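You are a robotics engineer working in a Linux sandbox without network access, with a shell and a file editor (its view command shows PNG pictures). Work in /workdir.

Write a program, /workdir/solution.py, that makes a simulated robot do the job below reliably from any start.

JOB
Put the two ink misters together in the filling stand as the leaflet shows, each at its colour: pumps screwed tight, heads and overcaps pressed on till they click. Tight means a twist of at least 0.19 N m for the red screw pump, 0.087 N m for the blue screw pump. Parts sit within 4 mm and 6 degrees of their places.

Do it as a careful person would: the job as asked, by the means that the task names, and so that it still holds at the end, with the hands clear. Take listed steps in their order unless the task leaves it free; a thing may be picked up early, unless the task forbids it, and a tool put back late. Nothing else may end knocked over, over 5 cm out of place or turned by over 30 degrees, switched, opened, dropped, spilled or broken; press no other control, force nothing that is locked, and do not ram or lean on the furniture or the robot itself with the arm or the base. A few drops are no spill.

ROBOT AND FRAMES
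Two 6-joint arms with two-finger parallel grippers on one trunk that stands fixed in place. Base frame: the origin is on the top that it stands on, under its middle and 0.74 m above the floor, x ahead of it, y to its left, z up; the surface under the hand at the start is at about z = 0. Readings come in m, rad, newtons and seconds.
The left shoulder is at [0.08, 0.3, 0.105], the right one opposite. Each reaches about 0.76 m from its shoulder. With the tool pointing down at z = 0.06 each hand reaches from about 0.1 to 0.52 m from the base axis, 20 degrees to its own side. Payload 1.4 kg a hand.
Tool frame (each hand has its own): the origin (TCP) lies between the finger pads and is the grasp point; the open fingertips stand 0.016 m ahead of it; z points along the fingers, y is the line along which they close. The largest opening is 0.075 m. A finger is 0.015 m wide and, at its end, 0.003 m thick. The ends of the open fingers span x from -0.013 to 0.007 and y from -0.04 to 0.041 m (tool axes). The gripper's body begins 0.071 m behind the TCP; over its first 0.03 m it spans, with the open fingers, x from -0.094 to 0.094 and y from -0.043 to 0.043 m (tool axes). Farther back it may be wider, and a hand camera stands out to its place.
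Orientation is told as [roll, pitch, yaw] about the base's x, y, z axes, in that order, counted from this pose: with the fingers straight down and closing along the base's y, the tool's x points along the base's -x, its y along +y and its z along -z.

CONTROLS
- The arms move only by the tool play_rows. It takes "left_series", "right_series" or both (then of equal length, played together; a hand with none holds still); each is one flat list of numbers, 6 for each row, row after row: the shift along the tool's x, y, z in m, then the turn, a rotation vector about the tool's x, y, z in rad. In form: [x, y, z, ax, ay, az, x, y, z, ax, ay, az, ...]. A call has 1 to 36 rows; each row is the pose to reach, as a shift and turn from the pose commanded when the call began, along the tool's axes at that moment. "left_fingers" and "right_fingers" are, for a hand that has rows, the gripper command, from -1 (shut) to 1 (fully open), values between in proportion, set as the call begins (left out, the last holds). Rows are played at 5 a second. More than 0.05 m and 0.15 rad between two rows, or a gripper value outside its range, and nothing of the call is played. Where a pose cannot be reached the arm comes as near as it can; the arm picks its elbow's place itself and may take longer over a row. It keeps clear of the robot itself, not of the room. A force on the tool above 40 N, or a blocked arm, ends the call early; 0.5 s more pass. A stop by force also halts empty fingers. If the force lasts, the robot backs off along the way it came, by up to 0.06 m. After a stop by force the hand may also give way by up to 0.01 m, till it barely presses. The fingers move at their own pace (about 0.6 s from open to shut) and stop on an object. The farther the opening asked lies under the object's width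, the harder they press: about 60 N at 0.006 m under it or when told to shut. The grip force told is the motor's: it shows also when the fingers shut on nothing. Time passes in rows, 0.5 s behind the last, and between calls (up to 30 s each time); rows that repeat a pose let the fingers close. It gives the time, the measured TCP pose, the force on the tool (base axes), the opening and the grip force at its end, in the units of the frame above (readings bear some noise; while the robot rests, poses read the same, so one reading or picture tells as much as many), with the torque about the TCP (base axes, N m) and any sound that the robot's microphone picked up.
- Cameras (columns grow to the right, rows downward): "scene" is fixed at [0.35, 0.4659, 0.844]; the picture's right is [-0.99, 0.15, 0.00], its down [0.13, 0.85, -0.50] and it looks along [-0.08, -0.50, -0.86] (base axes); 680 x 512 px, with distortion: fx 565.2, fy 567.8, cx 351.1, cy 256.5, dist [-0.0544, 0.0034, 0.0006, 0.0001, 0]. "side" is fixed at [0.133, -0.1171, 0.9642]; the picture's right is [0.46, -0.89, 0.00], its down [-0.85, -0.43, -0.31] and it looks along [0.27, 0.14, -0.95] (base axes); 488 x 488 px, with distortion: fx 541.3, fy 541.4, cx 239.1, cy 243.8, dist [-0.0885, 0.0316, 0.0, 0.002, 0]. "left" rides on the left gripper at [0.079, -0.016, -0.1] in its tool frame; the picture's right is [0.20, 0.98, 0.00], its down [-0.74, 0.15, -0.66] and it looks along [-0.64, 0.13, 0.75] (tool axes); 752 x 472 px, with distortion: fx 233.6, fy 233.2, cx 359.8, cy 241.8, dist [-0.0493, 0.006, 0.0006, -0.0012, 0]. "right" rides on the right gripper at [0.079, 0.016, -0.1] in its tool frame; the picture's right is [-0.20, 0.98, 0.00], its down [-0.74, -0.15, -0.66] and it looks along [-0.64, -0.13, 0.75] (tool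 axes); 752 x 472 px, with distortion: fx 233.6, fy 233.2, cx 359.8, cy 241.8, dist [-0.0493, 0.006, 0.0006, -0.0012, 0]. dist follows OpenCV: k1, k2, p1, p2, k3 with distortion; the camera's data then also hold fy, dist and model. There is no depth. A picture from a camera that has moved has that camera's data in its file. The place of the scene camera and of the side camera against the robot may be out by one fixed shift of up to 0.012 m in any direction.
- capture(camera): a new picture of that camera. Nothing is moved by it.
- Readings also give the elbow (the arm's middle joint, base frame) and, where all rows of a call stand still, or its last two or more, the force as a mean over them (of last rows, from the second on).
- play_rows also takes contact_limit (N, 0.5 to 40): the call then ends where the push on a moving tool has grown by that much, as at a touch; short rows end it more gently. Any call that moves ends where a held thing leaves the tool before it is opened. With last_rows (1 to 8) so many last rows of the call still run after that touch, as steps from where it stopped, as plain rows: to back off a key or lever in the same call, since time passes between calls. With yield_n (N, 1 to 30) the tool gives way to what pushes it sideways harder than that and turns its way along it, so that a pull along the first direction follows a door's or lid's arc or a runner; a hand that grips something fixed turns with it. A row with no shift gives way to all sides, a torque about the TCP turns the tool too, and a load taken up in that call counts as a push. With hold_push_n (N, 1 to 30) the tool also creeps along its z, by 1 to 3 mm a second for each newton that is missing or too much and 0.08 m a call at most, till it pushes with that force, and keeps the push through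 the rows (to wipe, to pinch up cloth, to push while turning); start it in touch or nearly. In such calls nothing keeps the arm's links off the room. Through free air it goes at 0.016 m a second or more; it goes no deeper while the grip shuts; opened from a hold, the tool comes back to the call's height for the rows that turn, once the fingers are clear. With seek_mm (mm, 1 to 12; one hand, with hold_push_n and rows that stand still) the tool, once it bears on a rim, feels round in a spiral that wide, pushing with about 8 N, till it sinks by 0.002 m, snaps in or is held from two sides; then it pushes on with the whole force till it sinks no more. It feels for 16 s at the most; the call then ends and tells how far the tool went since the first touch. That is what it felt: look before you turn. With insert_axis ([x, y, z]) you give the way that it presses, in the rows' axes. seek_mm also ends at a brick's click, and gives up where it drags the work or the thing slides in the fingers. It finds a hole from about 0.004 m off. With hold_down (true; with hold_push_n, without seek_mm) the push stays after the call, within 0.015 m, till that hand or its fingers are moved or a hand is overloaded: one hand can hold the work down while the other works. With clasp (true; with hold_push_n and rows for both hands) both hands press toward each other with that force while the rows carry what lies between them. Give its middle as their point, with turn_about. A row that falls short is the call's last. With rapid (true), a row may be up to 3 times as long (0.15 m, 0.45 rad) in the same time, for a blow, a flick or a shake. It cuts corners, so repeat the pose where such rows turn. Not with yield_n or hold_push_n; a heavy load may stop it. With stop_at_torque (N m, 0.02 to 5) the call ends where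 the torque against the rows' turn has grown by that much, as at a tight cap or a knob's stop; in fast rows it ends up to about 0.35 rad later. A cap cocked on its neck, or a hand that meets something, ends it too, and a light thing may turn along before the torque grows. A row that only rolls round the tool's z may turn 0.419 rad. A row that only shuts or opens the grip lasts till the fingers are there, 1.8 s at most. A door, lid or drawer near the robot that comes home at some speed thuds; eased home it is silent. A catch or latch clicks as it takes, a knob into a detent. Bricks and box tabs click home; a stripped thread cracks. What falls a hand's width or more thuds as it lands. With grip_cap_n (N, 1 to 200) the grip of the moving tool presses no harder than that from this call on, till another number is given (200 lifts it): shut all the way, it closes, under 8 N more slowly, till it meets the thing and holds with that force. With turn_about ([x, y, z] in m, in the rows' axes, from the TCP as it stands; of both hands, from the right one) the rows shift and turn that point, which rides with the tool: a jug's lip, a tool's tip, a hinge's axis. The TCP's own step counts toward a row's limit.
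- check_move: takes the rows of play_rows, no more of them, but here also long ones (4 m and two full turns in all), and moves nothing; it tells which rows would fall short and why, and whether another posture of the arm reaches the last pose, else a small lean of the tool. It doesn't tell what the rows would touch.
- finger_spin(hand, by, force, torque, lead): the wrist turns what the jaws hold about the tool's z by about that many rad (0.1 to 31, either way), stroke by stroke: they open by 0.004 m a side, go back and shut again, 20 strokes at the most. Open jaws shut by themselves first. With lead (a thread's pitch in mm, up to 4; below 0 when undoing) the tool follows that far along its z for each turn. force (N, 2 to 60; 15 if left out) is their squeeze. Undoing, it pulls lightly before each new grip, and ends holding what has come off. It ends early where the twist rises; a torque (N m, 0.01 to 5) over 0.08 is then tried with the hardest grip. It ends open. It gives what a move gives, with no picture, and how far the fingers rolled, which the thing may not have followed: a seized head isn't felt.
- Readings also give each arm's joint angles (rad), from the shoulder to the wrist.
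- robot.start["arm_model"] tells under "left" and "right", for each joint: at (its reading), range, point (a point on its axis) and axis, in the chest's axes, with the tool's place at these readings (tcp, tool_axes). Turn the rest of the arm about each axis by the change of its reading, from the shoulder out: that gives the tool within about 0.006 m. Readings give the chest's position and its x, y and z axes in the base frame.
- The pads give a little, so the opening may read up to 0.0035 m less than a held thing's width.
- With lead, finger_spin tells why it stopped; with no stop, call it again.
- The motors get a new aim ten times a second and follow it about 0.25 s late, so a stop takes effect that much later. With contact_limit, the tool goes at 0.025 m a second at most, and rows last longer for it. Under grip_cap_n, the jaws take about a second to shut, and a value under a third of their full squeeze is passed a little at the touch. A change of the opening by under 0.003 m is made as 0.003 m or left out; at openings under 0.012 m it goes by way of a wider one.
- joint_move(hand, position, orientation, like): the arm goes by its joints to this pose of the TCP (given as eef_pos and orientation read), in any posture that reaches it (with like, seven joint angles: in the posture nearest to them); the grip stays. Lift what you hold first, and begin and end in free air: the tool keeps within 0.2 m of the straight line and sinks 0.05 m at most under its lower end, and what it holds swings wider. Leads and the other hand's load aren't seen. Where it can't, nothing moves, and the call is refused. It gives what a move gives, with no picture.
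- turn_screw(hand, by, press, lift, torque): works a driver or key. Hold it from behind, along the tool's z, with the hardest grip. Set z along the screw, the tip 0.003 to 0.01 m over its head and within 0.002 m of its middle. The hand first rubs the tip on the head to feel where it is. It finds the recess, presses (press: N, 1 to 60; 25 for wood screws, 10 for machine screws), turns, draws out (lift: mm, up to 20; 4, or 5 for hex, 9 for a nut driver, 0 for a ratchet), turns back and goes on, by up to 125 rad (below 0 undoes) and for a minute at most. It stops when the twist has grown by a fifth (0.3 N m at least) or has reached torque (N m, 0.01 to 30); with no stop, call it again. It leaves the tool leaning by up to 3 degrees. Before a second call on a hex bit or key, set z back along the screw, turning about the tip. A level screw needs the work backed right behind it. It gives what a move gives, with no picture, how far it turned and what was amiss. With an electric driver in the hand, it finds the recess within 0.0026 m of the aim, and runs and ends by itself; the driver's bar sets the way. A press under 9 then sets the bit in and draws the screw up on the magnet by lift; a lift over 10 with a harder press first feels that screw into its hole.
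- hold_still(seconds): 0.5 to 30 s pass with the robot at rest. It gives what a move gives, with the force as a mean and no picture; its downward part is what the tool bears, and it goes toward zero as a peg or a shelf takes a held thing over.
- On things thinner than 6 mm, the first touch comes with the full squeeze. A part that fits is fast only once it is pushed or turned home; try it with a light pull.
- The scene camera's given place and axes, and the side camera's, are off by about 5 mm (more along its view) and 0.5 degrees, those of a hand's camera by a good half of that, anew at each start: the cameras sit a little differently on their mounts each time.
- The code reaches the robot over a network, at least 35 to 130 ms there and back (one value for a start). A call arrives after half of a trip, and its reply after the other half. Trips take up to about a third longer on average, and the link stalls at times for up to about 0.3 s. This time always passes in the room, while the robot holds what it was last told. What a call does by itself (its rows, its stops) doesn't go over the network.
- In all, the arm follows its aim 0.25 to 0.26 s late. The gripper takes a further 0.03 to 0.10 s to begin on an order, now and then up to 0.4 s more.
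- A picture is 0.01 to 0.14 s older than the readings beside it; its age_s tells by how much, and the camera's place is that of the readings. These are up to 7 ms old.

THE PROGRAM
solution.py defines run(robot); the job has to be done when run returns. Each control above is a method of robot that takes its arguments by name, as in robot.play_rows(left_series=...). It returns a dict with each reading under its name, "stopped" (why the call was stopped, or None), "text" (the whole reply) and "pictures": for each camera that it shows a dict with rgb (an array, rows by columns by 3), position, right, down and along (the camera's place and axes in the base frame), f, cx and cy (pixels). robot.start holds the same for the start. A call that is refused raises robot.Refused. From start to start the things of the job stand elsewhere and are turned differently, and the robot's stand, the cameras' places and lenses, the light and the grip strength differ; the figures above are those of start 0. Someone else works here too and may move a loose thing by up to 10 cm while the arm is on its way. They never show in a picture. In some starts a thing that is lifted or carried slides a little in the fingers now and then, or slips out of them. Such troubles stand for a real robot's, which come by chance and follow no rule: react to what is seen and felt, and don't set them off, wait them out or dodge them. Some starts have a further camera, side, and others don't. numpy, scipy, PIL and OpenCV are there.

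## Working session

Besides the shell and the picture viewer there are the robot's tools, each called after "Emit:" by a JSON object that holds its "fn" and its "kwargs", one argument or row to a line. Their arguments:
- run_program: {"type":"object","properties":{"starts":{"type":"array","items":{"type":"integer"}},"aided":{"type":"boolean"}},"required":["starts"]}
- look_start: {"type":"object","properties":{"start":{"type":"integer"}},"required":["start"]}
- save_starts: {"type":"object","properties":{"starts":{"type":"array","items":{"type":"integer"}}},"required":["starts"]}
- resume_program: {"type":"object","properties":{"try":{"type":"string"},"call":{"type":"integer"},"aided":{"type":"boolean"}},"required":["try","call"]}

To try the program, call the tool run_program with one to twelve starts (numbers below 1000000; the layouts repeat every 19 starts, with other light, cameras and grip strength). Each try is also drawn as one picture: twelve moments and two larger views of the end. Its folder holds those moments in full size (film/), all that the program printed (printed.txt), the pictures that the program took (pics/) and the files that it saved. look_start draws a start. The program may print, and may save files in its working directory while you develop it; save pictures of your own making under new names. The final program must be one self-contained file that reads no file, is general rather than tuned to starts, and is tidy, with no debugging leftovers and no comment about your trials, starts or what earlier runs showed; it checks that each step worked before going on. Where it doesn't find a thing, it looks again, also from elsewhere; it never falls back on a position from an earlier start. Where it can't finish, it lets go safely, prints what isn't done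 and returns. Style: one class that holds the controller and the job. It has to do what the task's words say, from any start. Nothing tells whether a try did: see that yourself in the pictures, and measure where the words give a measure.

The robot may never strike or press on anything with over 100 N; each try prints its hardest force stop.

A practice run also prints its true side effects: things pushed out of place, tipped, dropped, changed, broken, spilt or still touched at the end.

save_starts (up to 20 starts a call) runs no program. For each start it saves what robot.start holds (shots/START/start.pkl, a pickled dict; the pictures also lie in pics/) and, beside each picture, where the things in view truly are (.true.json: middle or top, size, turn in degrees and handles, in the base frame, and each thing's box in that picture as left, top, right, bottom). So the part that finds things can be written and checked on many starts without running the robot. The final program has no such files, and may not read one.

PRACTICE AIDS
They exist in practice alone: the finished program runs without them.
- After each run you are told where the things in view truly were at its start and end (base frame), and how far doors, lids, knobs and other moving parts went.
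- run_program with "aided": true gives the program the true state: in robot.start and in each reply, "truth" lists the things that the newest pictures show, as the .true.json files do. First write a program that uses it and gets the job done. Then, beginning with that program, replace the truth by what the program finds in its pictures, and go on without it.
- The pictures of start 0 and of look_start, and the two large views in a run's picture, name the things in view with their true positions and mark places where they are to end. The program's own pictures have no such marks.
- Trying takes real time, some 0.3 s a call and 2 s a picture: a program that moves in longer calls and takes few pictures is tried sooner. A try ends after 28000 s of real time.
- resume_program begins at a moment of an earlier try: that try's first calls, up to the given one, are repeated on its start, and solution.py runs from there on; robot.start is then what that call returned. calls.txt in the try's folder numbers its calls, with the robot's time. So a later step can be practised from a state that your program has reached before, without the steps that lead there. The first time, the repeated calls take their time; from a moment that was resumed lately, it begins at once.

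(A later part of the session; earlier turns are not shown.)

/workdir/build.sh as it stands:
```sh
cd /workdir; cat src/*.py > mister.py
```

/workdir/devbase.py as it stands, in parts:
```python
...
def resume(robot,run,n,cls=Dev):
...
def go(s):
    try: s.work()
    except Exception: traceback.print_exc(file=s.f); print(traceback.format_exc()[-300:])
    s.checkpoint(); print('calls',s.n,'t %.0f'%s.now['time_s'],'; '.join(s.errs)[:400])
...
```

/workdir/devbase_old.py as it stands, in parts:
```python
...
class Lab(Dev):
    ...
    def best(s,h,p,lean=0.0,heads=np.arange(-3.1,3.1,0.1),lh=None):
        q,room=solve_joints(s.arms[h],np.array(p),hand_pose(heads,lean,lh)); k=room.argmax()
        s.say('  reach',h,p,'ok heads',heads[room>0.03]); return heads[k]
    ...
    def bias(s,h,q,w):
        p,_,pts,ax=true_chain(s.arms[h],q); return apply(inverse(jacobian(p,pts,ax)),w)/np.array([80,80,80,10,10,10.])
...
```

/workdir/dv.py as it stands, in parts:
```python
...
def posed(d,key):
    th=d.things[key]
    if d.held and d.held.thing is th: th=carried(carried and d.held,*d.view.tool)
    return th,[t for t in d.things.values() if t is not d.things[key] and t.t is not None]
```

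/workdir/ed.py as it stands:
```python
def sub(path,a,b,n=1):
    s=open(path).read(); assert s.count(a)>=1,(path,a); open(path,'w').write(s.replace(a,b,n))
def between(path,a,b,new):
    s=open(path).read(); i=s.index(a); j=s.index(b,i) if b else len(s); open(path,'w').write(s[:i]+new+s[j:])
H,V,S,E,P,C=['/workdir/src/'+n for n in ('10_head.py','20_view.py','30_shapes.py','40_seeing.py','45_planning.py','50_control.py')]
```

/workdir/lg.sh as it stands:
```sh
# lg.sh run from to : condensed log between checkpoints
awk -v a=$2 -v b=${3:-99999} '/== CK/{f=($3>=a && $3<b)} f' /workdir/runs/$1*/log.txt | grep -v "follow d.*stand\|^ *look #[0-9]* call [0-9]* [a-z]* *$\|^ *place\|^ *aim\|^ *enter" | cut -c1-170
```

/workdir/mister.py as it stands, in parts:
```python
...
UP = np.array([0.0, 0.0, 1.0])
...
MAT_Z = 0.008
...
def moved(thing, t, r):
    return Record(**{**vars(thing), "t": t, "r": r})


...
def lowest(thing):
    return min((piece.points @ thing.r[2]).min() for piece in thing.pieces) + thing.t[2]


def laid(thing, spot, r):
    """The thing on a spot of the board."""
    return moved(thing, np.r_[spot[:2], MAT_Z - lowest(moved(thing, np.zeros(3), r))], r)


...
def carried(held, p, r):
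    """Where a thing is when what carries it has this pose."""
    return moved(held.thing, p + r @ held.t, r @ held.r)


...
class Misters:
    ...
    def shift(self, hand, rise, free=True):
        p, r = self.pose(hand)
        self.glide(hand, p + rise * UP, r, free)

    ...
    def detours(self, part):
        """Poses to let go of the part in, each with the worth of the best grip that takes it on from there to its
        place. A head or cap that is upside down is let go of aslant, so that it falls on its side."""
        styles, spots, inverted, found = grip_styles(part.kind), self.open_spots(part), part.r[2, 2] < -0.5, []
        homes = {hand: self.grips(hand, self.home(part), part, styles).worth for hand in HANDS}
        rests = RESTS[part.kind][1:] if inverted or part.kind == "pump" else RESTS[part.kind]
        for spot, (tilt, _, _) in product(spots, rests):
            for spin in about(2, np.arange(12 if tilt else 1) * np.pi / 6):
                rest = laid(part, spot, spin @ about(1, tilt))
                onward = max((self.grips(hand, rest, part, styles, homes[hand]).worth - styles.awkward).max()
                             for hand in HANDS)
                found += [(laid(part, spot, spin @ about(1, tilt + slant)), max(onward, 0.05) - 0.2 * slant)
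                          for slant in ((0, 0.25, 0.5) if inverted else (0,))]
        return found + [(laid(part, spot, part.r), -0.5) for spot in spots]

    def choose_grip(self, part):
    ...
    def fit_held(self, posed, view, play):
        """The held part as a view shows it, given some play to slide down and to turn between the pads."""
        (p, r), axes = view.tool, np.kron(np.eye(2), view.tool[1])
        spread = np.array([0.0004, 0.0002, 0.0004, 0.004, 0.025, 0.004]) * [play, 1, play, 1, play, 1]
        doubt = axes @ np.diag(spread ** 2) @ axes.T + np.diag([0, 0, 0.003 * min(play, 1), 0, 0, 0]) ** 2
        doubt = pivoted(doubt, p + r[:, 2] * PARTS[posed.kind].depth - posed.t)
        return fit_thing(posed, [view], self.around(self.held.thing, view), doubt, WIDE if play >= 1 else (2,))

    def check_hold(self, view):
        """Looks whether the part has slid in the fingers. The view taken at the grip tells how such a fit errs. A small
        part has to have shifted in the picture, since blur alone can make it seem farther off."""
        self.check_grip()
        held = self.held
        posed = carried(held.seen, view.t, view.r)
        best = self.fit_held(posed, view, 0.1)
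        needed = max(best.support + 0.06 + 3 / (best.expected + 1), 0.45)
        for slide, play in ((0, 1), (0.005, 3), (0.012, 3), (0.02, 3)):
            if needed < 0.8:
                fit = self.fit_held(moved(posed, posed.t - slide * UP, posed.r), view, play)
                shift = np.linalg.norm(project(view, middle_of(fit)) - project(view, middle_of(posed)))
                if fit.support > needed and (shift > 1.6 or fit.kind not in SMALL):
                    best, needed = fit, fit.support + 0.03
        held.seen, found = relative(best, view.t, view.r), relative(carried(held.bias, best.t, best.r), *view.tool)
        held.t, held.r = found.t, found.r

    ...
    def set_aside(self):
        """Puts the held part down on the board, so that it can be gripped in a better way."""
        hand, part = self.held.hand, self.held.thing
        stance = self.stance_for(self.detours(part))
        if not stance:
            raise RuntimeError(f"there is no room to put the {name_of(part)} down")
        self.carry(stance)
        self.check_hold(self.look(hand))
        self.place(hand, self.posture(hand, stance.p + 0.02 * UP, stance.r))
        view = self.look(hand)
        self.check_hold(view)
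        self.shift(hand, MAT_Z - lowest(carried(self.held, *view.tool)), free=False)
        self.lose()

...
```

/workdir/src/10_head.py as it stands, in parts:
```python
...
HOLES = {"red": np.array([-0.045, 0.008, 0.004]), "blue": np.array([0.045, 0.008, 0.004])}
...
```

```bash
cd /workdir && grep -n "def lowest" -A4 src/30_shapes.py; grep -n "def laid" -A6 src/30_shapes.py; cat > /tmp/e.py <<'E'
from ed import *
sub(C,'''        best = self.fit_held(posed, view, 0.1)
        needed = max(best.support + 0.06 + 3 / (best.expected + 1), 0.45)
''','''        best, believed = (self.fit_held(guess, view, 0.1) for guess in (posed, carried(held.bias, posed.t, posed.r)))
        needed = max(max(best.support, believed.support) + 0.06 + 3 / (best.expected + 1), 0.45)
''')
sub(C,'''        return found + [(laid(part, spot, part.r), -0.5) for spot in spots]
''','''        return found + [(moved(part, laid(part, spot, part.r).t + rise * UP, part.r), -0.5 - 30 * rise)
                        for spot, rise in product(spots, (0, 0.005, 0.012))]
''')
sub(C,'''        self.shift(hand, MAT_Z - lowest(carried(self.held, *view.tool)), free=False)
''','''        self.shift(hand, MAT_Z - min(map(lowest, [carried(self.held, *view.tool), *view.gripper])), free=False)
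''')
E
sh py /tmp/e.py; sh build.sh; awk 'length>120' mister.py; sh py /tmp/h81.py | cut -c1-110
```

```text
70:def lowest(thing):
71-    return min((piece.points @ thing.r[2]).min() for piece in thing.pieces) + thing.t[2]
72-
73-
74-def laid(thing, spot, r):
74:def laid(thing, spot, r):
75-    """The thing on a spot of the board."""
76-    return moved(thing, np.r_[spot[:2], MAT_Z - lowest(moved(thing, np.zeros(3), r))], r)
77-
78-
79-def relative(thing, p, r):
80-    """A thing's pose in the frame of what carries it."""
0 grip 0.5 [284.36 169.62  27.41] sup 0.56 0.55 held.t [-0.42 -0.34 19.77] bias [0.02 0.03 0.07]
    100 0.5 [293.74  73.9  165.69] held.t [-0.37 -0.2  19.78] blue head [296.44  70.8  146.34] t1.2 0.58[0.13 
    101 0.5 [289.11  70.71 141.57] held.t [-0.39 -0.12 19.85] blue head [291.78  67.56 122.15] t1.0 0.49[0.08 
1 grip 0.5 [284.37 169.61  27.42] sup 0.64 0.60 held.t [-0.36  0.06 19.77] bias [0.02 0.03 0.06]
    100 0.5 [293.78  73.85 165.61] held.t [-0.33  0.16 19.75] blue head [296.71  71.04 146.27] t1.1 0.60[0.09 
    101 0.5 [288.98  70.81 141.66] held.t [-0.33  0.13 19.83] blue head [291.8   67.86 122.24] t1.1 0.54[0.01 
2 grip 0.5 [284.38 169.6   27.45] sup 0.59 0.58 held.t [-0.4  -0.04 19.82] bias [0.01 0.02 0.14]
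    100 0.5 [293.67  74.05 165.62] held.t [-0.36  0.05 19.78] blue head [296.52  71.15 146.26] t1.0 0.56[0.09 
    101 0.5 [289.09  70.74 141.58] held.t [-0.35  0.12 19.9 ] blue head [291.92  67.75 122.11] t1.0 0.51[0.08 
3 grip 0.5 [284.42 169.61  27.42] sup 0.56 0.57 held.t [-0.37 -0.11 19.77] bias [-0.02  0.05  0.17]
    100 0.5 [293.66  73.95 165.56] held.t [-0.34 -0.03 19.73] blue head [296.44  71.04 146.24] t1.1 0.65[0.09 
    101 0.5 [289.06  70.8  141.5 ] held.t [-0.33  0.01 19.88] blue head [291.81  67.77 122.05] t1.1 0.49[0.05 
4 grip 0.5 [284.43 169.6   27.46] sup 0.53 0.56 held.t [-0.36  0.18 19.81] bias [-0.03  0.04 -2.05]
    100 0.5 [293.7   73.98 165.61] held.t [-0.31  0.18 19.83] blue head [296.62  71.21 146.19] t1.0 0.40[0.02 
    101 0.5 [289.07  70.86 141.69] held.t [-0.33  0.17 19.76] blue head [291.92  67.93 122.36] t1.1 0.60[0.02 
5 grip 0.5 [284.42 169.63  27.5 ] sup 0.57 0.56 held.t [-0.57  0.04 19.89] bias [0.   0.07 0.19]
    100 0.5 [293.75  74.04 165.56] held.t [-0.52  0.12 19.91] blue head [296.77  71.07 146.1 ] t1.0 0.59[0.08 
    101 0.5 [289.05  70.77 141.56] held.t [-0.51  0.12 20.06] blue head [292.01  67.65 121.96] t1.0 0.48[ 0.02
```

```bash
cd /workdir && cat > solution.py <<'F'
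import sys; sys.path.insert(0,'/workdir')
from devbase import *
def run(robot):
    s=resume(robot,'098_start81',374); s.patience=6
    h=s.held; h.bias.t=h.bias.t+0.0035*UP; h.t=h.t+h.r[:,2]*0.0035
    M.ASIDE=(((0,0),),((0,0),))
    for c in HOLES: s.things['cap',c].seated=True
    go(s)
F
```

```text
(no output)
```

Emit:
{"fn": "resume_program", "kwargs": {
  "try": "098_start81",
  "call": 374,
  "aided": true
}}

```text
start 81: the program ran to its end; ended at 1152 s after 65 calls; force stops 0; side effects: none; picture: runs/102_start81/film.png
truly, at the start (base frame, m): filling stand middle [0.327, 0.043, 0.023], turned 150.0 degrees; red spray bottle middle [0.308, 0.205, 0.051], turned -89.0 degrees; blue spray bottle middle [0.446, 0.169, 0.051], turned -132.0 degrees; red screw pump middle [0.41, -0.266, 0.066], turned -85.0 degrees; red spray head middle [0.374, -0.13, 0.015], turned -52.0 degrees; red overcap middle [0.355, 0.173, 0.021], turned -1.0 degrees; blue screw pump middle [0.413, -0.197, 0.066], turned -90.0 degrees; blue spray head middle [0.28, 0.157, 0.015], turned 14.0 degrees; blue overcap middle [0.405, -0.09, 0.021], turned 176.0 degrees; pump rack middle [0.413, -0.23, 0.045], turned -90.0 degrees; mister project board middle [0.343, 0.01, 0.004], turned -90.0 degrees; mister leaflet middle [0.628, 0.012, 0.133], turned -91.0 degrees
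truly, at the end (base frame, m): filling stand middle [0.328, 0.043, 0.023], turned 150.0 degrees; red spray bottle middle [0.364, 0.014, 0.055], turned 10.0 degrees; blue spray bottle middle [0.284, 0.059, 0.055], turned 19.0 degrees; red screw pump middle [0.364, 0.014, 0.072], turned 76.0 degrees; red spray head middle [0.364, 0.014, 0.121], turned -23.0 degrees; red overcap middle [0.355, 0.176, 0.02], turned 90.0 degrees; blue screw pump middle [0.284, 0.059, 0.072], turned 131.0 degrees; blue spray head middle [0.284, 0.059, 0.121], turned -64.0 degrees; blue overcap middle [0.405, -0.086, 0.02], turned 86.0 degrees; pump rack middle [0.413, -0.231, 0.045], turned -90.0 degrees; mister project board middle [0.343, 0.01, 0.004], turned -90.0 degrees
Both misters are put together.
calls 439 t 1152 385:the blue head doesn't go in; 398:the blue head doesn't go in
```

```bash
cd /workdir && cp cand_v94.py solution.py; R=$(ls runs | tail -1); sh lg.sh $R 0 | grep -v "follow d\|glide"
```

```text
== CK 374 t=967 real 0 blue head
put
 fly 375 left . p [292.1  74.9 163.8] l11 F [-1.2  2.  -0.5] Mz 0.03 op 13.5 g26
   hold SLID [1.3 0.2 0.2] [0.1 0.1 0.1] sup 0.57 0.30 0.61 0.62 0.61 0.13 /33 blue head [294.1  73.9 146.5] t1.0 TRUE [293.2  74.3 143.5] t1 y-54
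   hold sup 0.52 0.32 0.52 0.55 0.54 0.21 /28 blue head [290.8  67.9 125.6] t1.1 TRUE [290.2  68.3 122.5] t1 y-54
   hold sup 0.49 0.29 0.50 0.50 0.51 0.17 /27 blue head [291.3  68.6 124.6] t1.1 TRUE [290.2  68.3 121.5] t1 y-54
  swing 383 left [ 0.7  0.3 17.7] 0.01363 p [290.   69.1 134.9] l10 F [-1.3  1.8  3.5] Mz 0.03 op 13.5 g26
  swing 385 left [ 0.7  0.3 17.7] -0.008 p [290.6  70.3 142.7] l11 F [ 1.1 -1.9  0.2] Mz 0.01 op 13.5 g26
!!  the blue head doesn't go in
recover
== CK 386 t=1000 real 30 blue head
put
 fly 387 left . p [291.6  74.2 165.2] l11 F [-1.2  0.8 -1.3] Mz 0.02 op 13.5 g27
   hold sup 0.63 0.35 0.67 0.63 0.61 0.12 /30 blue head [293.4  73.1 147.5] t1.2 TRUE [292.2  73.3 144.5] t1 y-65
   hold sup 0.53 0.30 0.64 0.58 0.49 0.27 /28 blue head [291.2  67.4 125.4] t1.4 TRUE [290.2  67.3 122.5] t1 y-65
   hold sup 0.53 0.33 0.56 0.62 0.45 0.18 /27 blue head [290.5  68.9 125.1] t0.9 TRUE [289.2  69.3 122.5] t1 y-65
  swing 396 left [ 1.2  0.  17.6] 0.01411 p [289.8  69.2 135.3] l10 F [-1.7  1.5  3.5] Mz -0.01 op 13.2 g27
  swing 398 left [ 1.2  0.  17.6] -0.008 p [290.4  70.7 143.5] l11 F [ 1.9 -1.5  0.4] Mz 0.05 op 13.2 g27
!!  the blue head doesn't go in
recover
== CK 399 t=1038 real 64 blue head
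put
 set_aside
  fly 400 left . p [258.4 215.3  63.6] l10 F [ 0.3 -0.7  0.3] Mz -0.01 op 13.2 g26
  hold SLID [-1.6 -0.3 -0. ] [ 0.  -0.1 -0. ] sup 0.65 0.34 /32 blue head [260.7 216.3  46.1] t0.6 TRUE [261.2 215.1  43.5] t1 y13
  hold sup 0.61 0.30 0.64 0.72 0.72 0.10 /32 blue head [262.7 218.1  26.9] t0.1 TRUE [262.3 218.2  24.5] t0 y14
  release
   grip 406 left 0.022 p [260.  217.2  28.7] l10 F [ 0.6 -0.1 -1. ] Mz 0.0 op 22.2 g0
== CK 407 t=1072 real 106 blue head
look_at [263.1 219.   17.7]
 fly 408 left . p [251.9 231.1 151.7] l17 F [ 0.4 -0.7  1. ] Mz 0.01 op 22.2 g0
 look #101 call 409 left  ['blue head']
look_at [262.  217.9  14.9]
 fly 410 left . p [251.  270.8 139.9] l33 F [0.4 0.5 1. ] Mz 0.03 op 22.2 g0
found blue head [261.8 218.    8. ] t0.0 TRUE [261.3 218.2   8.5] t0 y14
tell_ends blue_head
== CK 411 t=1080 real 111 blue head
pick blue_head
 grip 412 left 0.022 p [250.8 270.8 139.7] l34 F [ 0.2 -0.3  0.7] Mz 0.04 op 22.2 g0
 fly 413 left . p [257.7 216.3  62.1] l19 F [1.1 0.2 0.7] Mz -0.04 op 22.2 g0
 grip 422 left 0 30 p [258.2 216.5  26.7] l20 F [-0.7  0.6  0.6] Mz 0.0 op 13.2 g27
== CK 424 t=1118 real 134 blue head
put
 fly 425 left . p [287.1  80.  164.9] l19 F [-1.9  1.9 -1.7] Mz 0.01 op 13.2 g28
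   hold sup 0.73 0.76 /23 blue head [290.   77.8 145.9] t0.8 TRUE [290.2  78.3 146.5] t1 y-64
   hold sup 0.80 0.78 /23 blue head [290.3  69.  125.2] t1.0 TRUE [289.2  69.3 125.5] t1 y-64
  swing 431 left [ 2.7  0.4 19. ] 0.01421 p [288.4  70.9 133.4] l19 F [-1.6  1.8  3. ] Mz -0.02 op 13.2 g27
 push 433 left . 8 p [288.   71.  132.5] l19 F [-0.1 -0.3  9.5] Mz 0.05 op 13.2 g27
  [434 play_rows] None ['heard: snap']
 push 434 left . 14 p [288.4  71.6 131. ] l19 F [-0.8 -0.2 16.5] Mz -0.02 op 13.2 g27
 push 435 left . 0 p [289.7  70.9 132.7] l19 F [0.1 0.7 0.5] Mz 0.01 op 13.2 g27
 release
  grip 436 left 0.03 p [289.6  70.8 133. ] l19 F [-0.7  0.3 -0.4] Mz 0.01 op 30.2 g0
 inspect sup 0.77/30 blue head [290.3  69.2 114. ] t0.0 TRUE [290.3  69.2 114.5] t0 y-64 
== CK 438 t=1148 real 159 blue head
recover
fly 439 left . p [269.1 372.1 169.3] l3 F [0.5 0.  1. ] Mz 0.03 op 30.2 g0
```

```bash
cd /workdir && ls && md5sum solution.py mister.py cand_v94.py && sh build.sh && md5sum mister.py && diff cand_v94.py mister.py; ls runs | tail -20
```

```text
__pycache__
a1.py
a2.py
a3.py
a4.py
a5.py
a6.py
a7.py
a8.py
an1.py
an2.py
an3.py
an4.py
an5.py
build.sh
cam.py
cand_v87.py
cand_v94.py
cs.py
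dev.py
devbase.py
devbase_old.py
drop.sh
dv.py
ed.py
fresh.sh
good_v79.py
good_v82.py
grid.py
holdeval.py
keep
kin.py
lg.sh
mister.py
mon.sh
mon.txt
ov.sh
p1.txt
p2.txt
pics
pmap.py
ps.py
pv.py
py
pz.py
replay.py
res.sh
runs
shots
show.py
solution.py
src
src_v61
src_v79
src_v82
src_v87
src_v94
start0
t1.py
t2.py
t3.py
t4.py
t5.py
view
4e3f14feb5faf434c4dd7229d679387c  solution.py
17ae520d8e3d36c22f0efc16c3b8e60d  mister.py
4e3f14feb5faf434c4dd7229d679387c  cand_v94.py
17ae520d8e3d36c22f0efc16c3b8e60d  mister.py
1366c1366,1367
<         return found + [(laid(part, spot, part.r), -0.5) for spot in spots]
---
>         return found + [(moved(part, laid(part, spot, part.r).t + rise * UP, part.r), -0.5 - 30 * rise)
>                         for spot, rise in product(spots, (0, 0.005, 0.012))]
1498,1499c1499,1500
<         best = self.fit_held(posed, view, 0.1)
<         needed = max(best.support + 0.06 + 3 / (best.expected + 1), 0.45)
---
>         best, believed = (self.fit_held(guess, view, 0.1) for guess in (posed, carried(held.bias, posed.t, posed.r)))
>         needed = max(max(best.support, believed.support) + 0.06 + 3 / (best.expected + 1), 0.45)
1584c1585
<         self.shift(hand, MAT_Z - lowest(carried(self.held, *view.tool)), free=False)
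---
>         self.shift(hand, MAT_Z - min(map(lowest, [carried(self.held, *view.tool), *view.gripper])), free=False)
091_start71
092_start71
093_start71
094_start76
094_start77
094_start78
094_start79
094_start80
094_start81
094_start82
094_start83
094_start84
094_start85
096_start81
097_start81
098_start81
099_start81
100_start81
101_start81
102_start81
```

```bash
cd /workdir && cp mister.py cand_v103.py && rm -rf src_v103 && cp -r src src_v103 && cp mister.py solution.py && md5sum solution.py && wc solution.py && sed -n 1,520p solution.py
```

```text
17ae520d8e3d36c22f0efc16c3b8e60d  solution.py
 1886 12338 99480 solution.py
"""Puts the two ink misters together in the filling stand."""
from contextlib import suppress
from itertools import product
from types import SimpleNamespace as Record

import cv2
import numpy as np
from scipy.spatial import ConvexHull

HANDS = ("left", "right")
JOINTS = [0, 1, 3, 4, 5, 6]
UP = np.array([0.0, 0.0, 1.0])
DOWN = np.diag([-1.0, 1.0, -1.0])
MAT_Z = 0.008
GRID = 0.02
GRIPPER_TONE = np.array([1.03, 1.0, 0.94])

# The parts in the leaflet's order: their size, where and how hard they are gripped (height on the part, depth in the
# fingers), how far they are lifted, and the height of their foot when they are home.
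PARTS = {
    "bottle": Record(width=0.034, length=0.086, height=0.058, depth=0.004, force=20, lift=0.055, seat=0.012),
    "pump": Record(width=0.027, length=0.030, height=0.0115, depth=0.009, force=18, lift=0.085, seat=0.089),
    "head": Record(width=0.014, length=0.013, height=0.0075, depth=0.0125, force=30, lift=0.03, seat=0.114),
    "cap": Record(width=0.0255, length=0.031, height=0.017, depth=0.008, force=12, lift=0.045, seat=0.104),
}
SMALL = ("head", "cap")
# The open ends of the small parts: radii inside the hollow and on its rim (shares of the width), and how dark it is.
HOLLOWS = {"head": ((0.03, 0.08), 0.33, 0.42), "cap": ((0.1, 0.22, 0.33), 0.45, 0.32)}
# Where each colour belongs in the stand and hangs in the rack, and the heights of their tops and of a mister's rims.
HOLES = {"red": np.array([-0.045, 0.008, 0.004]), "blue": np.array([0.045, 0.008, 0.004])}
HOOKS = {"red": np.array([-0.033, 0, 0]), "blue": np.array([0.033, 0, 0])}
STAND_Z, RACK_Z, NECK_Z, STEP_Z, STEM_Z, HEAD_Z = 0.038, 0.082, 0.098, 0.111, 0.119, 0.127
# What has to clear a rim on the way in: the height on the part, the rim's height, how closely it is aimed, how deep it
# is led, with what push, and how far below the rim it is then.
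ENTRIES = {"bottle": [(0, STAND_Z, 0.0006, 0.008, 0, 0.003)],
           "pump": [(-0.063, NECK_Z, 0.0015, 0.009, 0, 0.002), (0, NECK_Z, 0.0006, 0.005, 7, 0.0017)],
           "head": [(0, STEM_Z, 0.0004, 0.008, 0, 0.0017)],
           "cap": [(0, HEAD_Z, 0.0012, 0.007, 0, 0.002), (0, STEP_Z, 0.0006, 0.008, 0, 0.0017)]}
# Where a part that sits up on a rim is tried (steps aside, their direction in degrees): near at first, then farther.
ASIDE = (((0, 0), (1, 270), (1, 90), (0, 0), (1, 0), (1, 180)), ((0, 0), *product([1.8], (270, 90, 330, 150, 210, 30))))
# Screwing: how high a pump stands on its thread at first, where the fingertips hold it, and the twists (N m).
THREAD, GRIP_Z = 0.006, 0.105
TIGHT, WRIST_FRICTION = {"red": 0.19, "blue": 0.087}, 0.11

# The joints: stiffness (N m / rad), friction as the lag that it causes, and a shaking that frees them of it (rad).
STIFFNESS = np.array([80.0, 80.0, 80.0, 10.0, 10.0, 10.0])
FRICTION = np.array([0.006, 0.014, 0.017, 0.015, 0.015, 0.013])
SHAKE = (np.linspace(1, 0.15, 26) * (-1) ** np.arange(26))[:, None] * [0.022, 0.05, -0.054, 0.05, 0.048, 0.044]
LINK_MASSES = (1.24, 0.85, 0.46, 0.35, 0.6)
WRIST = np.array([-0.044, 0.0, -0.165])

# Errors of an arm: base shift and turn, joint zeros, sag, backlash, gear ratio, camera shift and turn.
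ERROR_MEAN = np.r_[0, 0, -0.002, 0, -0.012, 0, np.zeros(6), 0, 0.001, 0.0006, 0.0055, 0.004, 0,
                   -0.003, -0.0008, -0.0005, -0.0004, -0.0018, -0.0012, np.zeros(12)]
ERROR_SPREAD = np.r_[0.02, 0.02, 0.005, 0.005, 0.008, 0.3, 0.006, 0.006, 0.006, 0.03, 0.03, 0.03,
                     1e-5, 0.0005, 0.0005, 0.002, 0.002, 1e-5, [0.0006] * 6, [0.004] * 6,
                     [0.003] * 3, [0.005] * 3]
# The left hand's poses for views of the board: x, y, z, heading, lean and the lean's heading. It parks in the last.
SURVEY = ((0.28, 0.32, 0.165, -0.3, 0.05, 0), (0.25, 0.3, 0.17, 0.6, 0.1, 0), (0.22, 0.27, 0.17, -0.7, 0.1, -0.3),
          (0.22, 0.17, 0.165, -0.3, 0.05, -0.5), (0.3, 0.16, 0.175, -1.2, 0.25, -0.9),
          (0.38, 0.22, 0.165, -1.5, 0.2, 0.3), (0.36, 0.3, 0.17, -0.8, 0.3, -0.6), (0.26, 0.36, 0.165, -0.6, 0.05, 0))
# The covariance of what the calibration doesn't explain of a camera's pose.
POSE_NOISE = np.diag([0.0005, 0.0005, 0.0003, 0.0012, 0.001, 0.0015]) ** 2


# ---------------------------------------------------------------- geometry

def unit(v):
    v = np.asarray(v, float)
    return v / np.maximum(np.linalg.norm(v, axis=-1, keepdims=True), 1e-12)


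def turn(w):
    """Rotation matrices of rotation vectors."""
    w = np.asarray(w, float)
    angle = np.linalg.norm(w, axis=-1)[..., None, None]
    k = np.cross(np.eye(3), unit(w)[..., None, :])
    return np.eye(3) + np.sin(angle) * k + (1 - np.cos(angle)) * (k @ k)


def turn_of(r):
    """Rotation vectors of rotation matrices."""
    v = np.stack([r[..., 2, 1] - r[..., 1, 2], r[..., 0, 2] - r[..., 2, 0], r[..., 1, 0] - r[..., 0, 1]], -1) / 2
    angle = np.arctan2(np.linalg.norm(v, axis=-1), (np.trace(r, axis1=-2, axis2=-1) - 1) / 2)
    return unit(v) * angle[..., None]


def inverse(r):
    return np.swapaxes(r, -1, -2)


def apply(r, v):
    return (r @ np.asarray(v, float)[..., None])[..., 0]


def about(axis, angle):
    return turn(np.asarray(angle, float)[..., None] * np.eye(3)[axis])


def nearest_rotation(m):
    u, _, vt = np.linalg.svd(m)
    return u @ vt


def righting(axis):
    """The least turn that sets an axis upright."""
    return turn(unit(np.cross(axis, UP)) * np.arccos(np.clip(axis[2], -1, 1)))


def wrap(x, period):
    return (x + period / 2) % period - period / 2


# ---------------------------------------------------------------- arms

def make_arm(start, hand):
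    model = start["arm_model"][hand]
    chest, axes = np.array(start["chest position"]), nearest_rotation(np.array(start["chest axes"]).T)
    return Record(at=np.array(model["at"])[JOINTS], limits=np.array(model["range"])[JOINTS],
                  points=np.array(model["point"])[JOINTS] @ axes.T + chest,
                  axes=unit(np.array(model["axis"])[JOINTS] @ axes.T),
                  tcp=axes @ model["tcp"] + chest, tool=axes @ nearest_rotation(np.array(model["tool_axes"]).T),
                  errors=ERROR_MEAN.copy(), spread=np.diag(ERROR_SPREAD ** 2), shots=[])


def chain(arm, q):
    """The tool's place and axes, and a point and the direction of every joint's axis."""
    steps = turn(arm.axes * (q - arm.at)[..., None])
    r, t = np.eye(3), np.zeros(np.shape(q)[:-1] + (3,))
    points, axes = [], []
    for i in range(6):
        points.append(apply(r, arm.points[i]) + t)
        r = r @ steps[..., i, :, :]
        axes.append(apply(r, arm.axes[i]))
        t = points[-1] - apply(r, arm.points[i])
    return apply(r, arm.tcp) + t, r @ arm.tool, np.stack(points, -2), np.stack(axes, -2)


def jacobian(p, points, axes):
    return inverse(np.concatenate([np.cross(axes, p[..., None, :] - points), axes], -1))


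def gravity_torques(arm, q):
    _, r, points, axes = chain(arm, q)
    centres = [(points[..., i, :] + points[..., i + 1, :]) / 2 for i in range(1, 5)]
    centres.append(points[..., 5, :] + 0.04 * r[..., 2])
    torques = np.zeros(np.shape(q))
    for k, (centre, mass) in enumerate(zip(centres, LINK_MASSES)):
        moments = np.cross(centre[..., None, :] - points, -9.81 * mass * UP)
        torques[..., :k + 2] += (moments * axes).sum(-1)[..., :k + 2]
    return torques


def true_chain(arm, q, play=0.0):
    """Like chain, with the arm's calibrated errors; play tells which side of its backlash a joint is on."""
    e = arm.errors
    p, r, points, axes = chain(arm, q + e[6:12] + e[12:18] * gravity_torques(arm, q) + e[18:24] * play
                               + e[24:30] * (q - arm.at))
    tilt = turn(e[3:6])
    return p @ tilt.T + e[:3], tilt @ r, points @ tilt.T + e[:3], axes @ tilt.T


def solve_joints(arm, p, r, q=None, model=true_chain, rounds=12):
    """Joint angles for tool poses, and how far (rad) they stay inside their limits; below 0 is out of reach."""
    p = np.asarray(p, float)
    shape = np.broadcast_shapes(p.shape[:-1], r.shape[:-2])
    if q is None:
        q = np.broadcast_to(arm.at, shape + (6,)).copy()
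        wrist = p + apply(r, WRIST) - arm.points[0]
        rest = arm.points[4] - arm.points[0]
        swing = np.arctan2(wrist[..., 1], wrist[..., 0]) - np.arctan2(rest[1], rest[0])
        spin = inverse(about(2, swing) @ arm.tool) @ r
        q[..., 0] += swing * arm.axes[0, 2]
        q[..., 5] += (np.arctan2(spin[..., 1, 0] - spin[..., 0, 1], spin[..., 0, 0] + spin[..., 1, 1])
                      * (arm.axes[5] @ arm.tool[:, 2]))
    weights = np.array([1, 1, 1, 0.2, 0.2, 0.2])
    for _ in range(rounds):
        p1, r1, points, axes = model(arm, q)
        miss = np.concatenate([p - p1, turn_of(r @ inverse(r1))], -1) * weights
        if np.abs(miss).max() < 1e-5:
            break
        j = jacobian(p1, points, axes) * weights[:, None]
        step = apply(inverse(j), np.linalg.solve(j @ inverse(j) + 2e-6 * np.eye(6), miss[..., None])[..., 0])
        q = q + step * np.minimum(1, 0.5 / (np.abs(step).max(-1, keepdims=True) + 1e-12))
    room = np.minimum(q - arm.limits[:, 0], arm.limits[:, 1] - q).min(-1)
    return q, np.where(np.linalg.norm(miss, axis=-1) < 3e-4, room, -1.0)


def hand_pose(heading, lean=0.0, lean_heading=None):
    """Tool axes with the camera looking toward heading and the fingers leaning from straight down."""
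    heading = np.asarray(heading, float)
    way = heading if lean_heading is None else np.asarray(lean_heading, float)
    axis = np.stack([np.sin(way), -np.cos(way), 0 * way], -1)
    return turn(axis * np.asarray(lean, float)[..., None]) @ about(2, heading) @ DOWN


# ---------------------------------------------------------------- pictures

def white_balance(picture):
    """The gains that undo a hand camera's colour cast; it always has the gripper's grey body in view."""
    gains = GRIPPER_TONE / picture["rgb"][380:420, 300:420].mean((0, 1))
    return gains / gains.mean()


def make_view(picture, gains):
    fx, fy = picture["f"], picture.get("fy", picture["f"])
    lens = np.array([[fx, 0, picture["cx"]], [0, fy, picture["cy"]], [0, 0, 1.0]])
    rgb = np.ascontiguousarray(np.minimum(picture["rgb"] * gains + 0.5, 255), np.uint8)
    return Record(rgb=rgb, smooth=blur(rgb, 0.7), t=np.array(picture["position"], float),
                  r=nearest_rotation(np.array([picture["right"], picture["down"], picture["along"]]).T),
                  lens=lens, dist=np.array(picture.get("dist", np.zeros(5)), float))


def to_pixels(view, c):
    z = np.maximum(c[..., 2], 1e-3)
    x, y = c[..., 0] / z, c[..., 1] / z
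    k1, k2, p1, p2, k3 = view.dist
    s = np.minimum(x * x + y * y, 4.5)
    gain = 1 + s * (k1 + s * (k2 + s * k3))
    u = x * gain + 2 * p1 * x * y + p2 * (s + 2 * np.minimum(x * x, 4.5))
    v = y * gain + 2 * p2 * x * y + p1 * (s + 2 * np.minimum(y * y, 4.5))
    return np.stack([view.lens[0, 0] * u + view.lens[0, 2], view.lens[1, 1] * v + view.lens[1, 2]], -1)


def project(view, points):
    return to_pixels(view, (points - view.t) @ view.r)


def rays(view, pixels):
    """Directions of the lines of sight through pixels."""
    pixels = np.asarray(pixels, float).reshape(-1, 1, 2)
    if not len(pixels):
        return np.zeros((0, 3))
    xy = cv2.undistortPointsIter(pixels, view.lens, view.dist, None, None, (3, 30, 1e-6))[:, 0]
    return unit(np.c_[xy, np.ones(len(xy))]) @ view.r.T


def at_height(view, directions, z):
    return view.t + directions * ((z - view.t[2]) / np.minimum(directions[:, 2], -1e-3))[:, None]


def sample(image, pixels):
    """The image's values at sub-pixel places, zero outside."""
    flat = np.clip(pixels.reshape(-1, 2), -9, 9999).astype(np.float32)
    padded = np.vstack([flat, np.zeros((1000 - len(flat) % 1000, 2), np.float32)]).reshape(-1, 1000, 2)
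    values = cv2.remap(image, padded, None, cv2.INTER_LINEAR, borderMode=cv2.BORDER_CONSTANT)
    return values.reshape(-1, *image.shape[2:])[:len(flat)].reshape(pixels.shape[:-1] + image.shape[2:])


def blur(image, sigma):
    return cv2.GaussianBlur(image, (0, 0), sigma)


def grow(mask, pixels):
    return cv2.dilate(mask.astype(np.uint8), np.ones((2 * pixels + 1,) * 2, np.uint8)) > 0


# ---------------------------------------------------------------- the board's grid as a gauge

def grid_lines(view):
    """The strength of thin bright lines on plain grey ground, and where that ground is."""
    rgb = view.rgb.astype(np.float32)
    tone = np.log(blur(rgb, 1.5) + 4)
    grey = np.log(rgb @ np.float32([0.3, 0.5, 0.2]) + 4)
    smooth = blur(grey, 1.5)
    plain = ((np.abs(tone[..., 0] - tone[..., 1] + 0.03) < 0.16) & (np.abs(tone[..., 2] - tone[..., 1] + 0.04) < 0.2)
             & (tone[..., 1] > 3.3) & (np.hypot(cv2.Sobel(smooth, -1, 1, 0), cv2.Sobel(smooth, -1, 0, 1)) < 0.24))
    plain = (~grow(~plain, 4)).astype(np.float32)
    plain[:3], plain[-3:], plain[:, :3], plain[:, -3:] = 0, 0, 0, 0
    return (blur(grey, 0.8) - blur(grey, 2.5)) * plain, plain


def search_grid(view, lines, plain, span, yaw_span):
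    """Turns and lifts the view till the lines it sees are evenly spaced, then shifts it onto the nearest ones."""
    noise = np.sqrt(blur(lines ** 2, 15) / np.maximum(blur(plain, 15), 0.05))
    directions = rays(view, np.argwhere((lines > 1.6 * noise) & (plain > 0))[:, ::-1])
    directions = directions[np.linalg.norm(at_height(view, directions, MAT_Z) - view.t, axis=1) < 0.4]
    if len(directions) < 200:
        return 0.0
    directions = directions[::len(directions) // 2000 + 1].astype(np.float32)

    def waves(tries):
        d = (about(2, tries[:, 2]) @ turn(tries[:, :3] * [1, 1, 0])).astype(np.float32) @ directions.T
        scale = ((MAT_Z - view.t[2]) * (1 + tries[:, 3]) * 2 * np.pi / GRID).astype(np.float32)
        phase = d[:, :2] / np.minimum(d[:, 2:], -1e-3) * scale[:, None, None]
        return np.cos(phase).mean(2) + 1j * np.sin(phase).mean(2)

    def best_of(tries):
        found = np.concatenate([waves(tries[i:i + 200]) for i in range(0, len(tries), 200)])
        k = np.sqrt(np.abs(found)).sum(1).argmax()
        return tries[k], found[k]

    tilts, yaws = (np.arange(-np.ceil(s / 0.025), np.ceil(s / 0.025) + 1) * 0.025 for s in (span, yaw_span))
    best, wave = best_of(np.array(np.meshgrid(tilts, tilts, yaws, [-0.04, 0, 0.04])).reshape(4, -1).T)
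    for step in (0.012, 0.012, 0.006, 0.006, 0.003):
        best, wave = best_of(best + np.array(np.meshgrid(*[[-step, 0, step]] * 4)).reshape(4, -1).T)
    view.r = about(2, best[2]) @ turn(best[:3] * [1, 1, 0]) @ view.r
    view.t = view.t + np.r_[wrap(-np.angle(wave) * GRID / 2 / np.pi - view.t[:2], GRID), (view.t[2] - MAT_Z) * best[3]]
    return np.abs(wave).min() * np.sqrt(len(directions))


def fit_grid(view, lines, plain, spread):
    """Refines the view's pose on the grid's lines. Returns the information matrix, or None if too few are seen."""
    nodes = np.array(np.meshgrid(np.arange(-19, 20), np.arange(-19, 20), [0])).reshape(3, -1).T
    nodes = (nodes + np.round(view.t / GRID) * [1, 1, 0]) * GRID + MAT_Z * UP
    ways = np.repeat(np.eye(3)[:2], len(nodes), 0)
    middles = np.vstack([nodes, nodes]) + ways * GRID / 2
    seen = ((sample(plain, project(view, middles)) > 0.5) & ((middles - view.t) @ view.r[:, 2] > 0.03)
            & (np.linalg.norm(middles - view.t, axis=1) < 0.45))
    middles, ways = middles[seen], ways[seen]
    if len(middles) < 12:
        return None
    t0, r0, stiffness = view.t, view.r, np.linalg.inv(spread)
    for reach in (5, 3, 2):
        along = project(view, middles[:, None] + ways[:, None] * np.linspace(-0.009, 0.009, 19)[:, None])
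        length = np.linalg.norm(along[:, -1] - along[:, 0], axis=1)
        normals = unit(along[:, -1] - along[:, 0])[:, ::-1] * [-1, 1]
        offsets = np.arange(-reach - 0.5, reach + 0.51, 0.5)
        probes = along[:, :, None] + normals[:, None, None] * offsets[:, None]
        profile = sample(lines, probes).mean(1)
        k = profile[:, 1:-1].argmax(1) + 1
        before, peak, after = (profile[np.arange(len(k)), k + i] for i in (-1, 0, 1))
        found = offsets[k] + np.clip((before - after) / np.minimum(before - 2 * peak + after, -1e-9), -2, 2) / 4
        target = (along[:, 9] * normals).sum(1) + found
        good = (peak > 0.003) & (peak >= before) & (peak >= after) & (length > 7)
        good &= sample(plain, probes).mean((1, 2)) > 0.7
        trust = good * np.clip(peak / 0.012, 0, 1) ** 2 * np.clip(length / 20, 0, 1) / 0.35 ** 2
        for _ in range(4):
            c = (middles - view.t) @ view.r
            pixels = to_pixels(view, c)
            miss = target - (pixels * normals).sum(1)
            slope = np.stack([((to_pixels(view, c + 1e-5 * e) - pixels) * normals).sum(1) / 1e-5
                              for e in np.eye(3)], 1) @ view.r.T
            j = np.c_[-slope, np.cross(slope, middles - view.t)]
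            weights = trust / (1 + (4 * miss / reach) ** 2) ** 2
            information = j.T @ (j * weights[:, None])
            drift = np.r_[view.t - t0, turn_of(view.r @ r0.T)]
            step = np.linalg.solve(information + stiffness, j.T @ (weights * miss) - stiffness @ drift)
            view.t, view.r = view.t + step[:3], turn(step[3:]) @ view.r
    if (good & (np.abs(miss) < 0.6)).sum() < max(12, 0.62 * good.sum()):
        view.t, view.r = t0, r0
        return None
    return information


def camera_pose(arm, shot):
    """Where a hand's camera truly is for the joint readings of a shot, and how that depends on the arm's errors."""
    e = arm.errors
    p, r, points, axes = true_chain(arm, shot.q, shot.play)
    t = p + apply(r, shot.mount_t + e[30:33])
    joints = jacobian(t, points, axes)
    j = np.zeros(np.shape(t)[:-1] + (6, 36))
    j[..., :6] = np.eye(6)
    j[..., :3, 3:6] = -np.cross(np.eye(3), (t - e[:3])[..., None, :])
    for k, factor in enumerate((np.ones(6), gravity_torques(arm, shot.q), shot.play, shot.q - arm.at)):
        j[..., 6 * k + 6:6 * k + 12] = joints * factor[..., None, :]
    j[..., :3, 30:33] = j[..., 3:, 33:] = r
    return t, r @ turn(e[33:]) @ shot.mount_r, j


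def calibrate(arm, rounds=3):
    """Fits the arm's errors to all its shots. The frame of the job is that of the board's grid."""
    shots = Record(**{key: np.array([vars(shot)[key] for shot in arm.shots]) for key in vars(arm.shots[0])})
    weights = np.linalg.inv(np.linalg.inv(shots.information + np.eye(6)) + POSE_NOISE)
    for _ in range(rounds):
        t, r, j = camera_pose(arm, shots)
        miss = np.c_[shots.t - t, turn_of(shots.r @ inverse(r))]
        trust = weights / (1 + (miss * apply(weights, miss)).sum(1) / 40)[:, None, None]
        arm.spread = np.linalg.inv((inverse(j) @ trust @ j).sum(0) + np.diag(ERROR_SPREAD ** -2))
        arm.errors = arm.errors + arm.spread @ (apply(inverse(j) @ trust, miss).sum(0)
                                                - (arm.errors - ERROR_MEAN) / ERROR_SPREAD ** 2)


def gauge(view, spread):
    """Sets the view's pose by the grid, given its covariance. Returns the information matrix, or None."""
    t, r, doubt = view.t, view.r, np.sqrt(np.diag(spread))
    lines, plain = grid_lines(view)
    information = fit_grid(view, lines, plain, spread) if doubt[:3].max() < 0.003 else None
    if information is None and search_grid(view, lines, plain, 2.5 * doubt[3:5].max(), min(2.5 * doubt[5], 0.78)) > 6:
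        information = fit_grid(view, lines, plain, spread + 25 * POSE_NOISE)
    if information is not None:
        miss = np.r_[view.t - t, turn_of(view.r @ r.T)]
        if miss @ np.linalg.solve(spread + np.linalg.inv(information + np.eye(6)), miss) < 40:
            return information
    view.t, view.r = t, r
    return None


# ---------------------------------------------------------------- shapes (given in mm)

def convex(points, tint=None, edged=None):
    points = np.asarray(points, float) / 1000
    hull, centre = ConvexHull(points), (points.min(0) + points.max(0)) / 2
    return Record(points=points, planes=np.unique(hull.equations.round(7), axis=0), centre=centre, tint=tint,
                  radius=np.linalg.norm(points - centre, axis=1).max(), girth=np.sqrt(hull.area / 4 / np.pi),
                  edged=bool(tint) if edged is None else edged)


def lathe(tint, *profile, x=0, edged=None):
    angles = np.arange(24) * np.pi / 12
    return convex([(x + r * np.cos(a), r * np.sin(a), h) for h, r in profile for a in angles], tint, edged)


def block(tint, xs, ys, zs):
    return convex([(x, y, z) for x in xs for y in ys for z in zs], tint)


def finger(*sections):
    """A piece of a finger from sections of (z, far edge, thickness); its pad is the plane y = 0."""
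    return convex([(x, y, z) for z, far, thick in sections for x in (7, far) for y in (0, thick)])


SHAPES = {
    "bottle": [lathe("ink", (0, 17), (33.4, 17), edged=False), lathe(None, (33.4, 17.1), (57.3, 17.1), edged=True),
               lathe("ink", (57.3, 17), (67, 17), (70, 15.8), (74, 10)), lathe("ink", (74, 9.7), (86, 9.7))],
    "pump": [lathe("ink", (0.3, 13.5), (13.5, 13.5)), lathe("ink", (13.5, 9.5), (21.5, 9.5)),
             lathe(None, (21.5, 4), (30, 2)), lathe(None, (-63, 2), (0, 4))],
    "head": [lathe("ink", (0.4, 7.2), (11, 7.2), (13.4, 6.6))],
    "cap": [lathe("ink", (0, 12.4), (1, 12.8), (29.6, 12.8), (30.8, 12))],
    "stand": [block("wood", (-85, 85), (-40, 40), (4.3, 30)), block("red", (-63, -27), (-35, -19), (30, 30.5)),
              block("blue", (27, 63), (-35, -19), (30, 30.5))],
    "rack": [block(None, (-75, 75), (-35, 35), (0, 6)), block(None, (-75, 75), (-20, 20), (68, 74)),
             block(None, (-75, -67), (-20, 20), (6, 68)), block(None, (67, 75), (-20, 20), (6, 68))],
    "board": [block(None, (-170, 170), (-420, 420), (0, 8))],
    "leaflet": [convex([(x, y, z) for x, z in ((172, 0), (313, 265), (600, 265), (600, 0)) for y in (-900, 900)])],
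    "table": [block(None, (-300, 900), (-900, 900), (-90, 0)), lathe(None, (0, 60), (900, 60))],
    "base": [lathe(None, (0, 60), (150, 60))],
    "finger": [finger((16, -7, 3), (0, -20, 8), (-20, -42, 16), (-40, -62, 28)),
               finger((-40, -62, 28), (-55, -94, 38), (-70, -94, 38))],
    "hand": [block(None, (-94, 7), (-45, 45), (-93, -66)), lathe(None, (-190, 31), (-93, 31), x=-44),
             block(None, (-15, 80), (-22, 22), (-128, -112)), block(None, (82, 100), (-32, 32), (-135, -101))],
}
# How a thing can rest: the tilt of its axis, the height of its origin, and how many turns about the vertical to try.
RESTS = {"bottle": ((0, 0, 1), (np.pi / 2, 0.017, 16)), "pump": ((0, 0, 1), (np.pi / 2, 0.0135, 12)),
         "head": ((0, 0, 1), (np.pi / 2, 0.007, 5)), "cap": ((0, 0, 1), (np.pi / 2, 0.013, 5)), "stand": ((0, 0, 60),)}
FINGER_SIDES = (np.eye(3), np.diag([1.0, -1.0, 1.0]))


def make_thing(kind, colour=None, t=None, r=np.eye(3)):
    """missed is the number of the view from which on its place is unknown; facing tells that its ends are told apart;
    joined, that it is counted as a piece of its bottle; tried lists the grips and pushes that didn't do."""
    return Record(kind=kind, colour=colour, pieces=SHAPES[kind], t=t, r=r, missed=1 if t is None else None, since=0,
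                  facing=kind not in SMALL, clicked=False, seated=False, joined=False, tried=[], put_off=0)


def moved(thing, t, r):
    return Record(**{**vars(thing), "t": t, "r": r})


def plumb(thing):
    return thing.r[2, 2] > 0.996


def aslant(thing):
    return 0.05 < abs(thing.r[2, 2]) < 0.9


def lowest(thing):
    return min((piece.points @ thing.r[2]).min() for piece in thing.pieces) + thing.t[2]


def laid(thing, spot, r):
    """The thing on a spot of the board."""
    return moved(thing, np.r_[spot[:2], MAT_Z - lowest(moved(thing, np.zeros(3), r))], r)


def relative(thing, p, r):
    """A thing's pose in the frame of what carries it."""
    return Record(thing=thing, t=(thing.t - p) @ r, r=r.T @ thing.r)


def carried(held, p, r):
    """Where a thing is when what carries it has this pose."""
    return moved(held.thing, p + r @ held.t, r @ held.r)


def gripper_things(p, r, opening):
    return [make_thing("hand", None, p, r)] + [make_thing("finger", None, p + r @ side[1] * opening / 2, r @ side)
                                               for side in FINGER_SIDES]


def mount(view, arm):
    """Notes in a view the pose of the tool that carries its camera, and the gripper that hides a part of it."""
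    r = view.r @ (turn(arm.errors[33:]) @ view.shot.mount_r).T
    view.tool = view.t - r @ (view.shot.mount_t + arm.errors[30:33]), r
    view.gripper = gripper_things(*view.tool, view.opening)


def square_in_fingers(held):
    """The shut pads set a part's axis along them or square to them."""
    axis, size = held.r[:, 2], PARTS[held.thing.kind]
    by_ends = abs(axis[1]) > 0.7
    wanted = unit(axis * ([0, 1, 0] if by_ends else [1, 0, 1]))
    pivot = (size.length / 2 if by_ends else size.height) * UP
    middle = held.t + held.r @ pivot
    held.r = turn(np.cross(axis, wanted)) @ held.r
    held.t = middle - held.r @ pivot


def name_of(thing):
    return f"{thing.colour} {thing.kind}" if thing.colour else thing.kind


def middle_of(thing):
    return thing.t + thing.r @ np.mean([piece.centre for piece in thing.pieces if piece.edged], 0)


def tint_of(thing, piece):
    return thing.colour if piece.tint == "ink" else piece.tint


def cast(things, origin, directions):
    """For each line of sight: how far it runs, and the piece and the tint that it meets."""
    depth = np.full(len(directions), np.inf)
    pieces, tints = np.zeros(len(directions), int), np.full(len(directions), "", "U4")
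    for thing in things:
        o, d = (origin - thing.t) @ thing.r, directions @ thing.r
        for piece in thing.pieces:
            way = piece.centre - o
            near = np.flatnonzero(way @ way - np.maximum(d @ way, 0) ** 2 < piece.radius ** 2)
```

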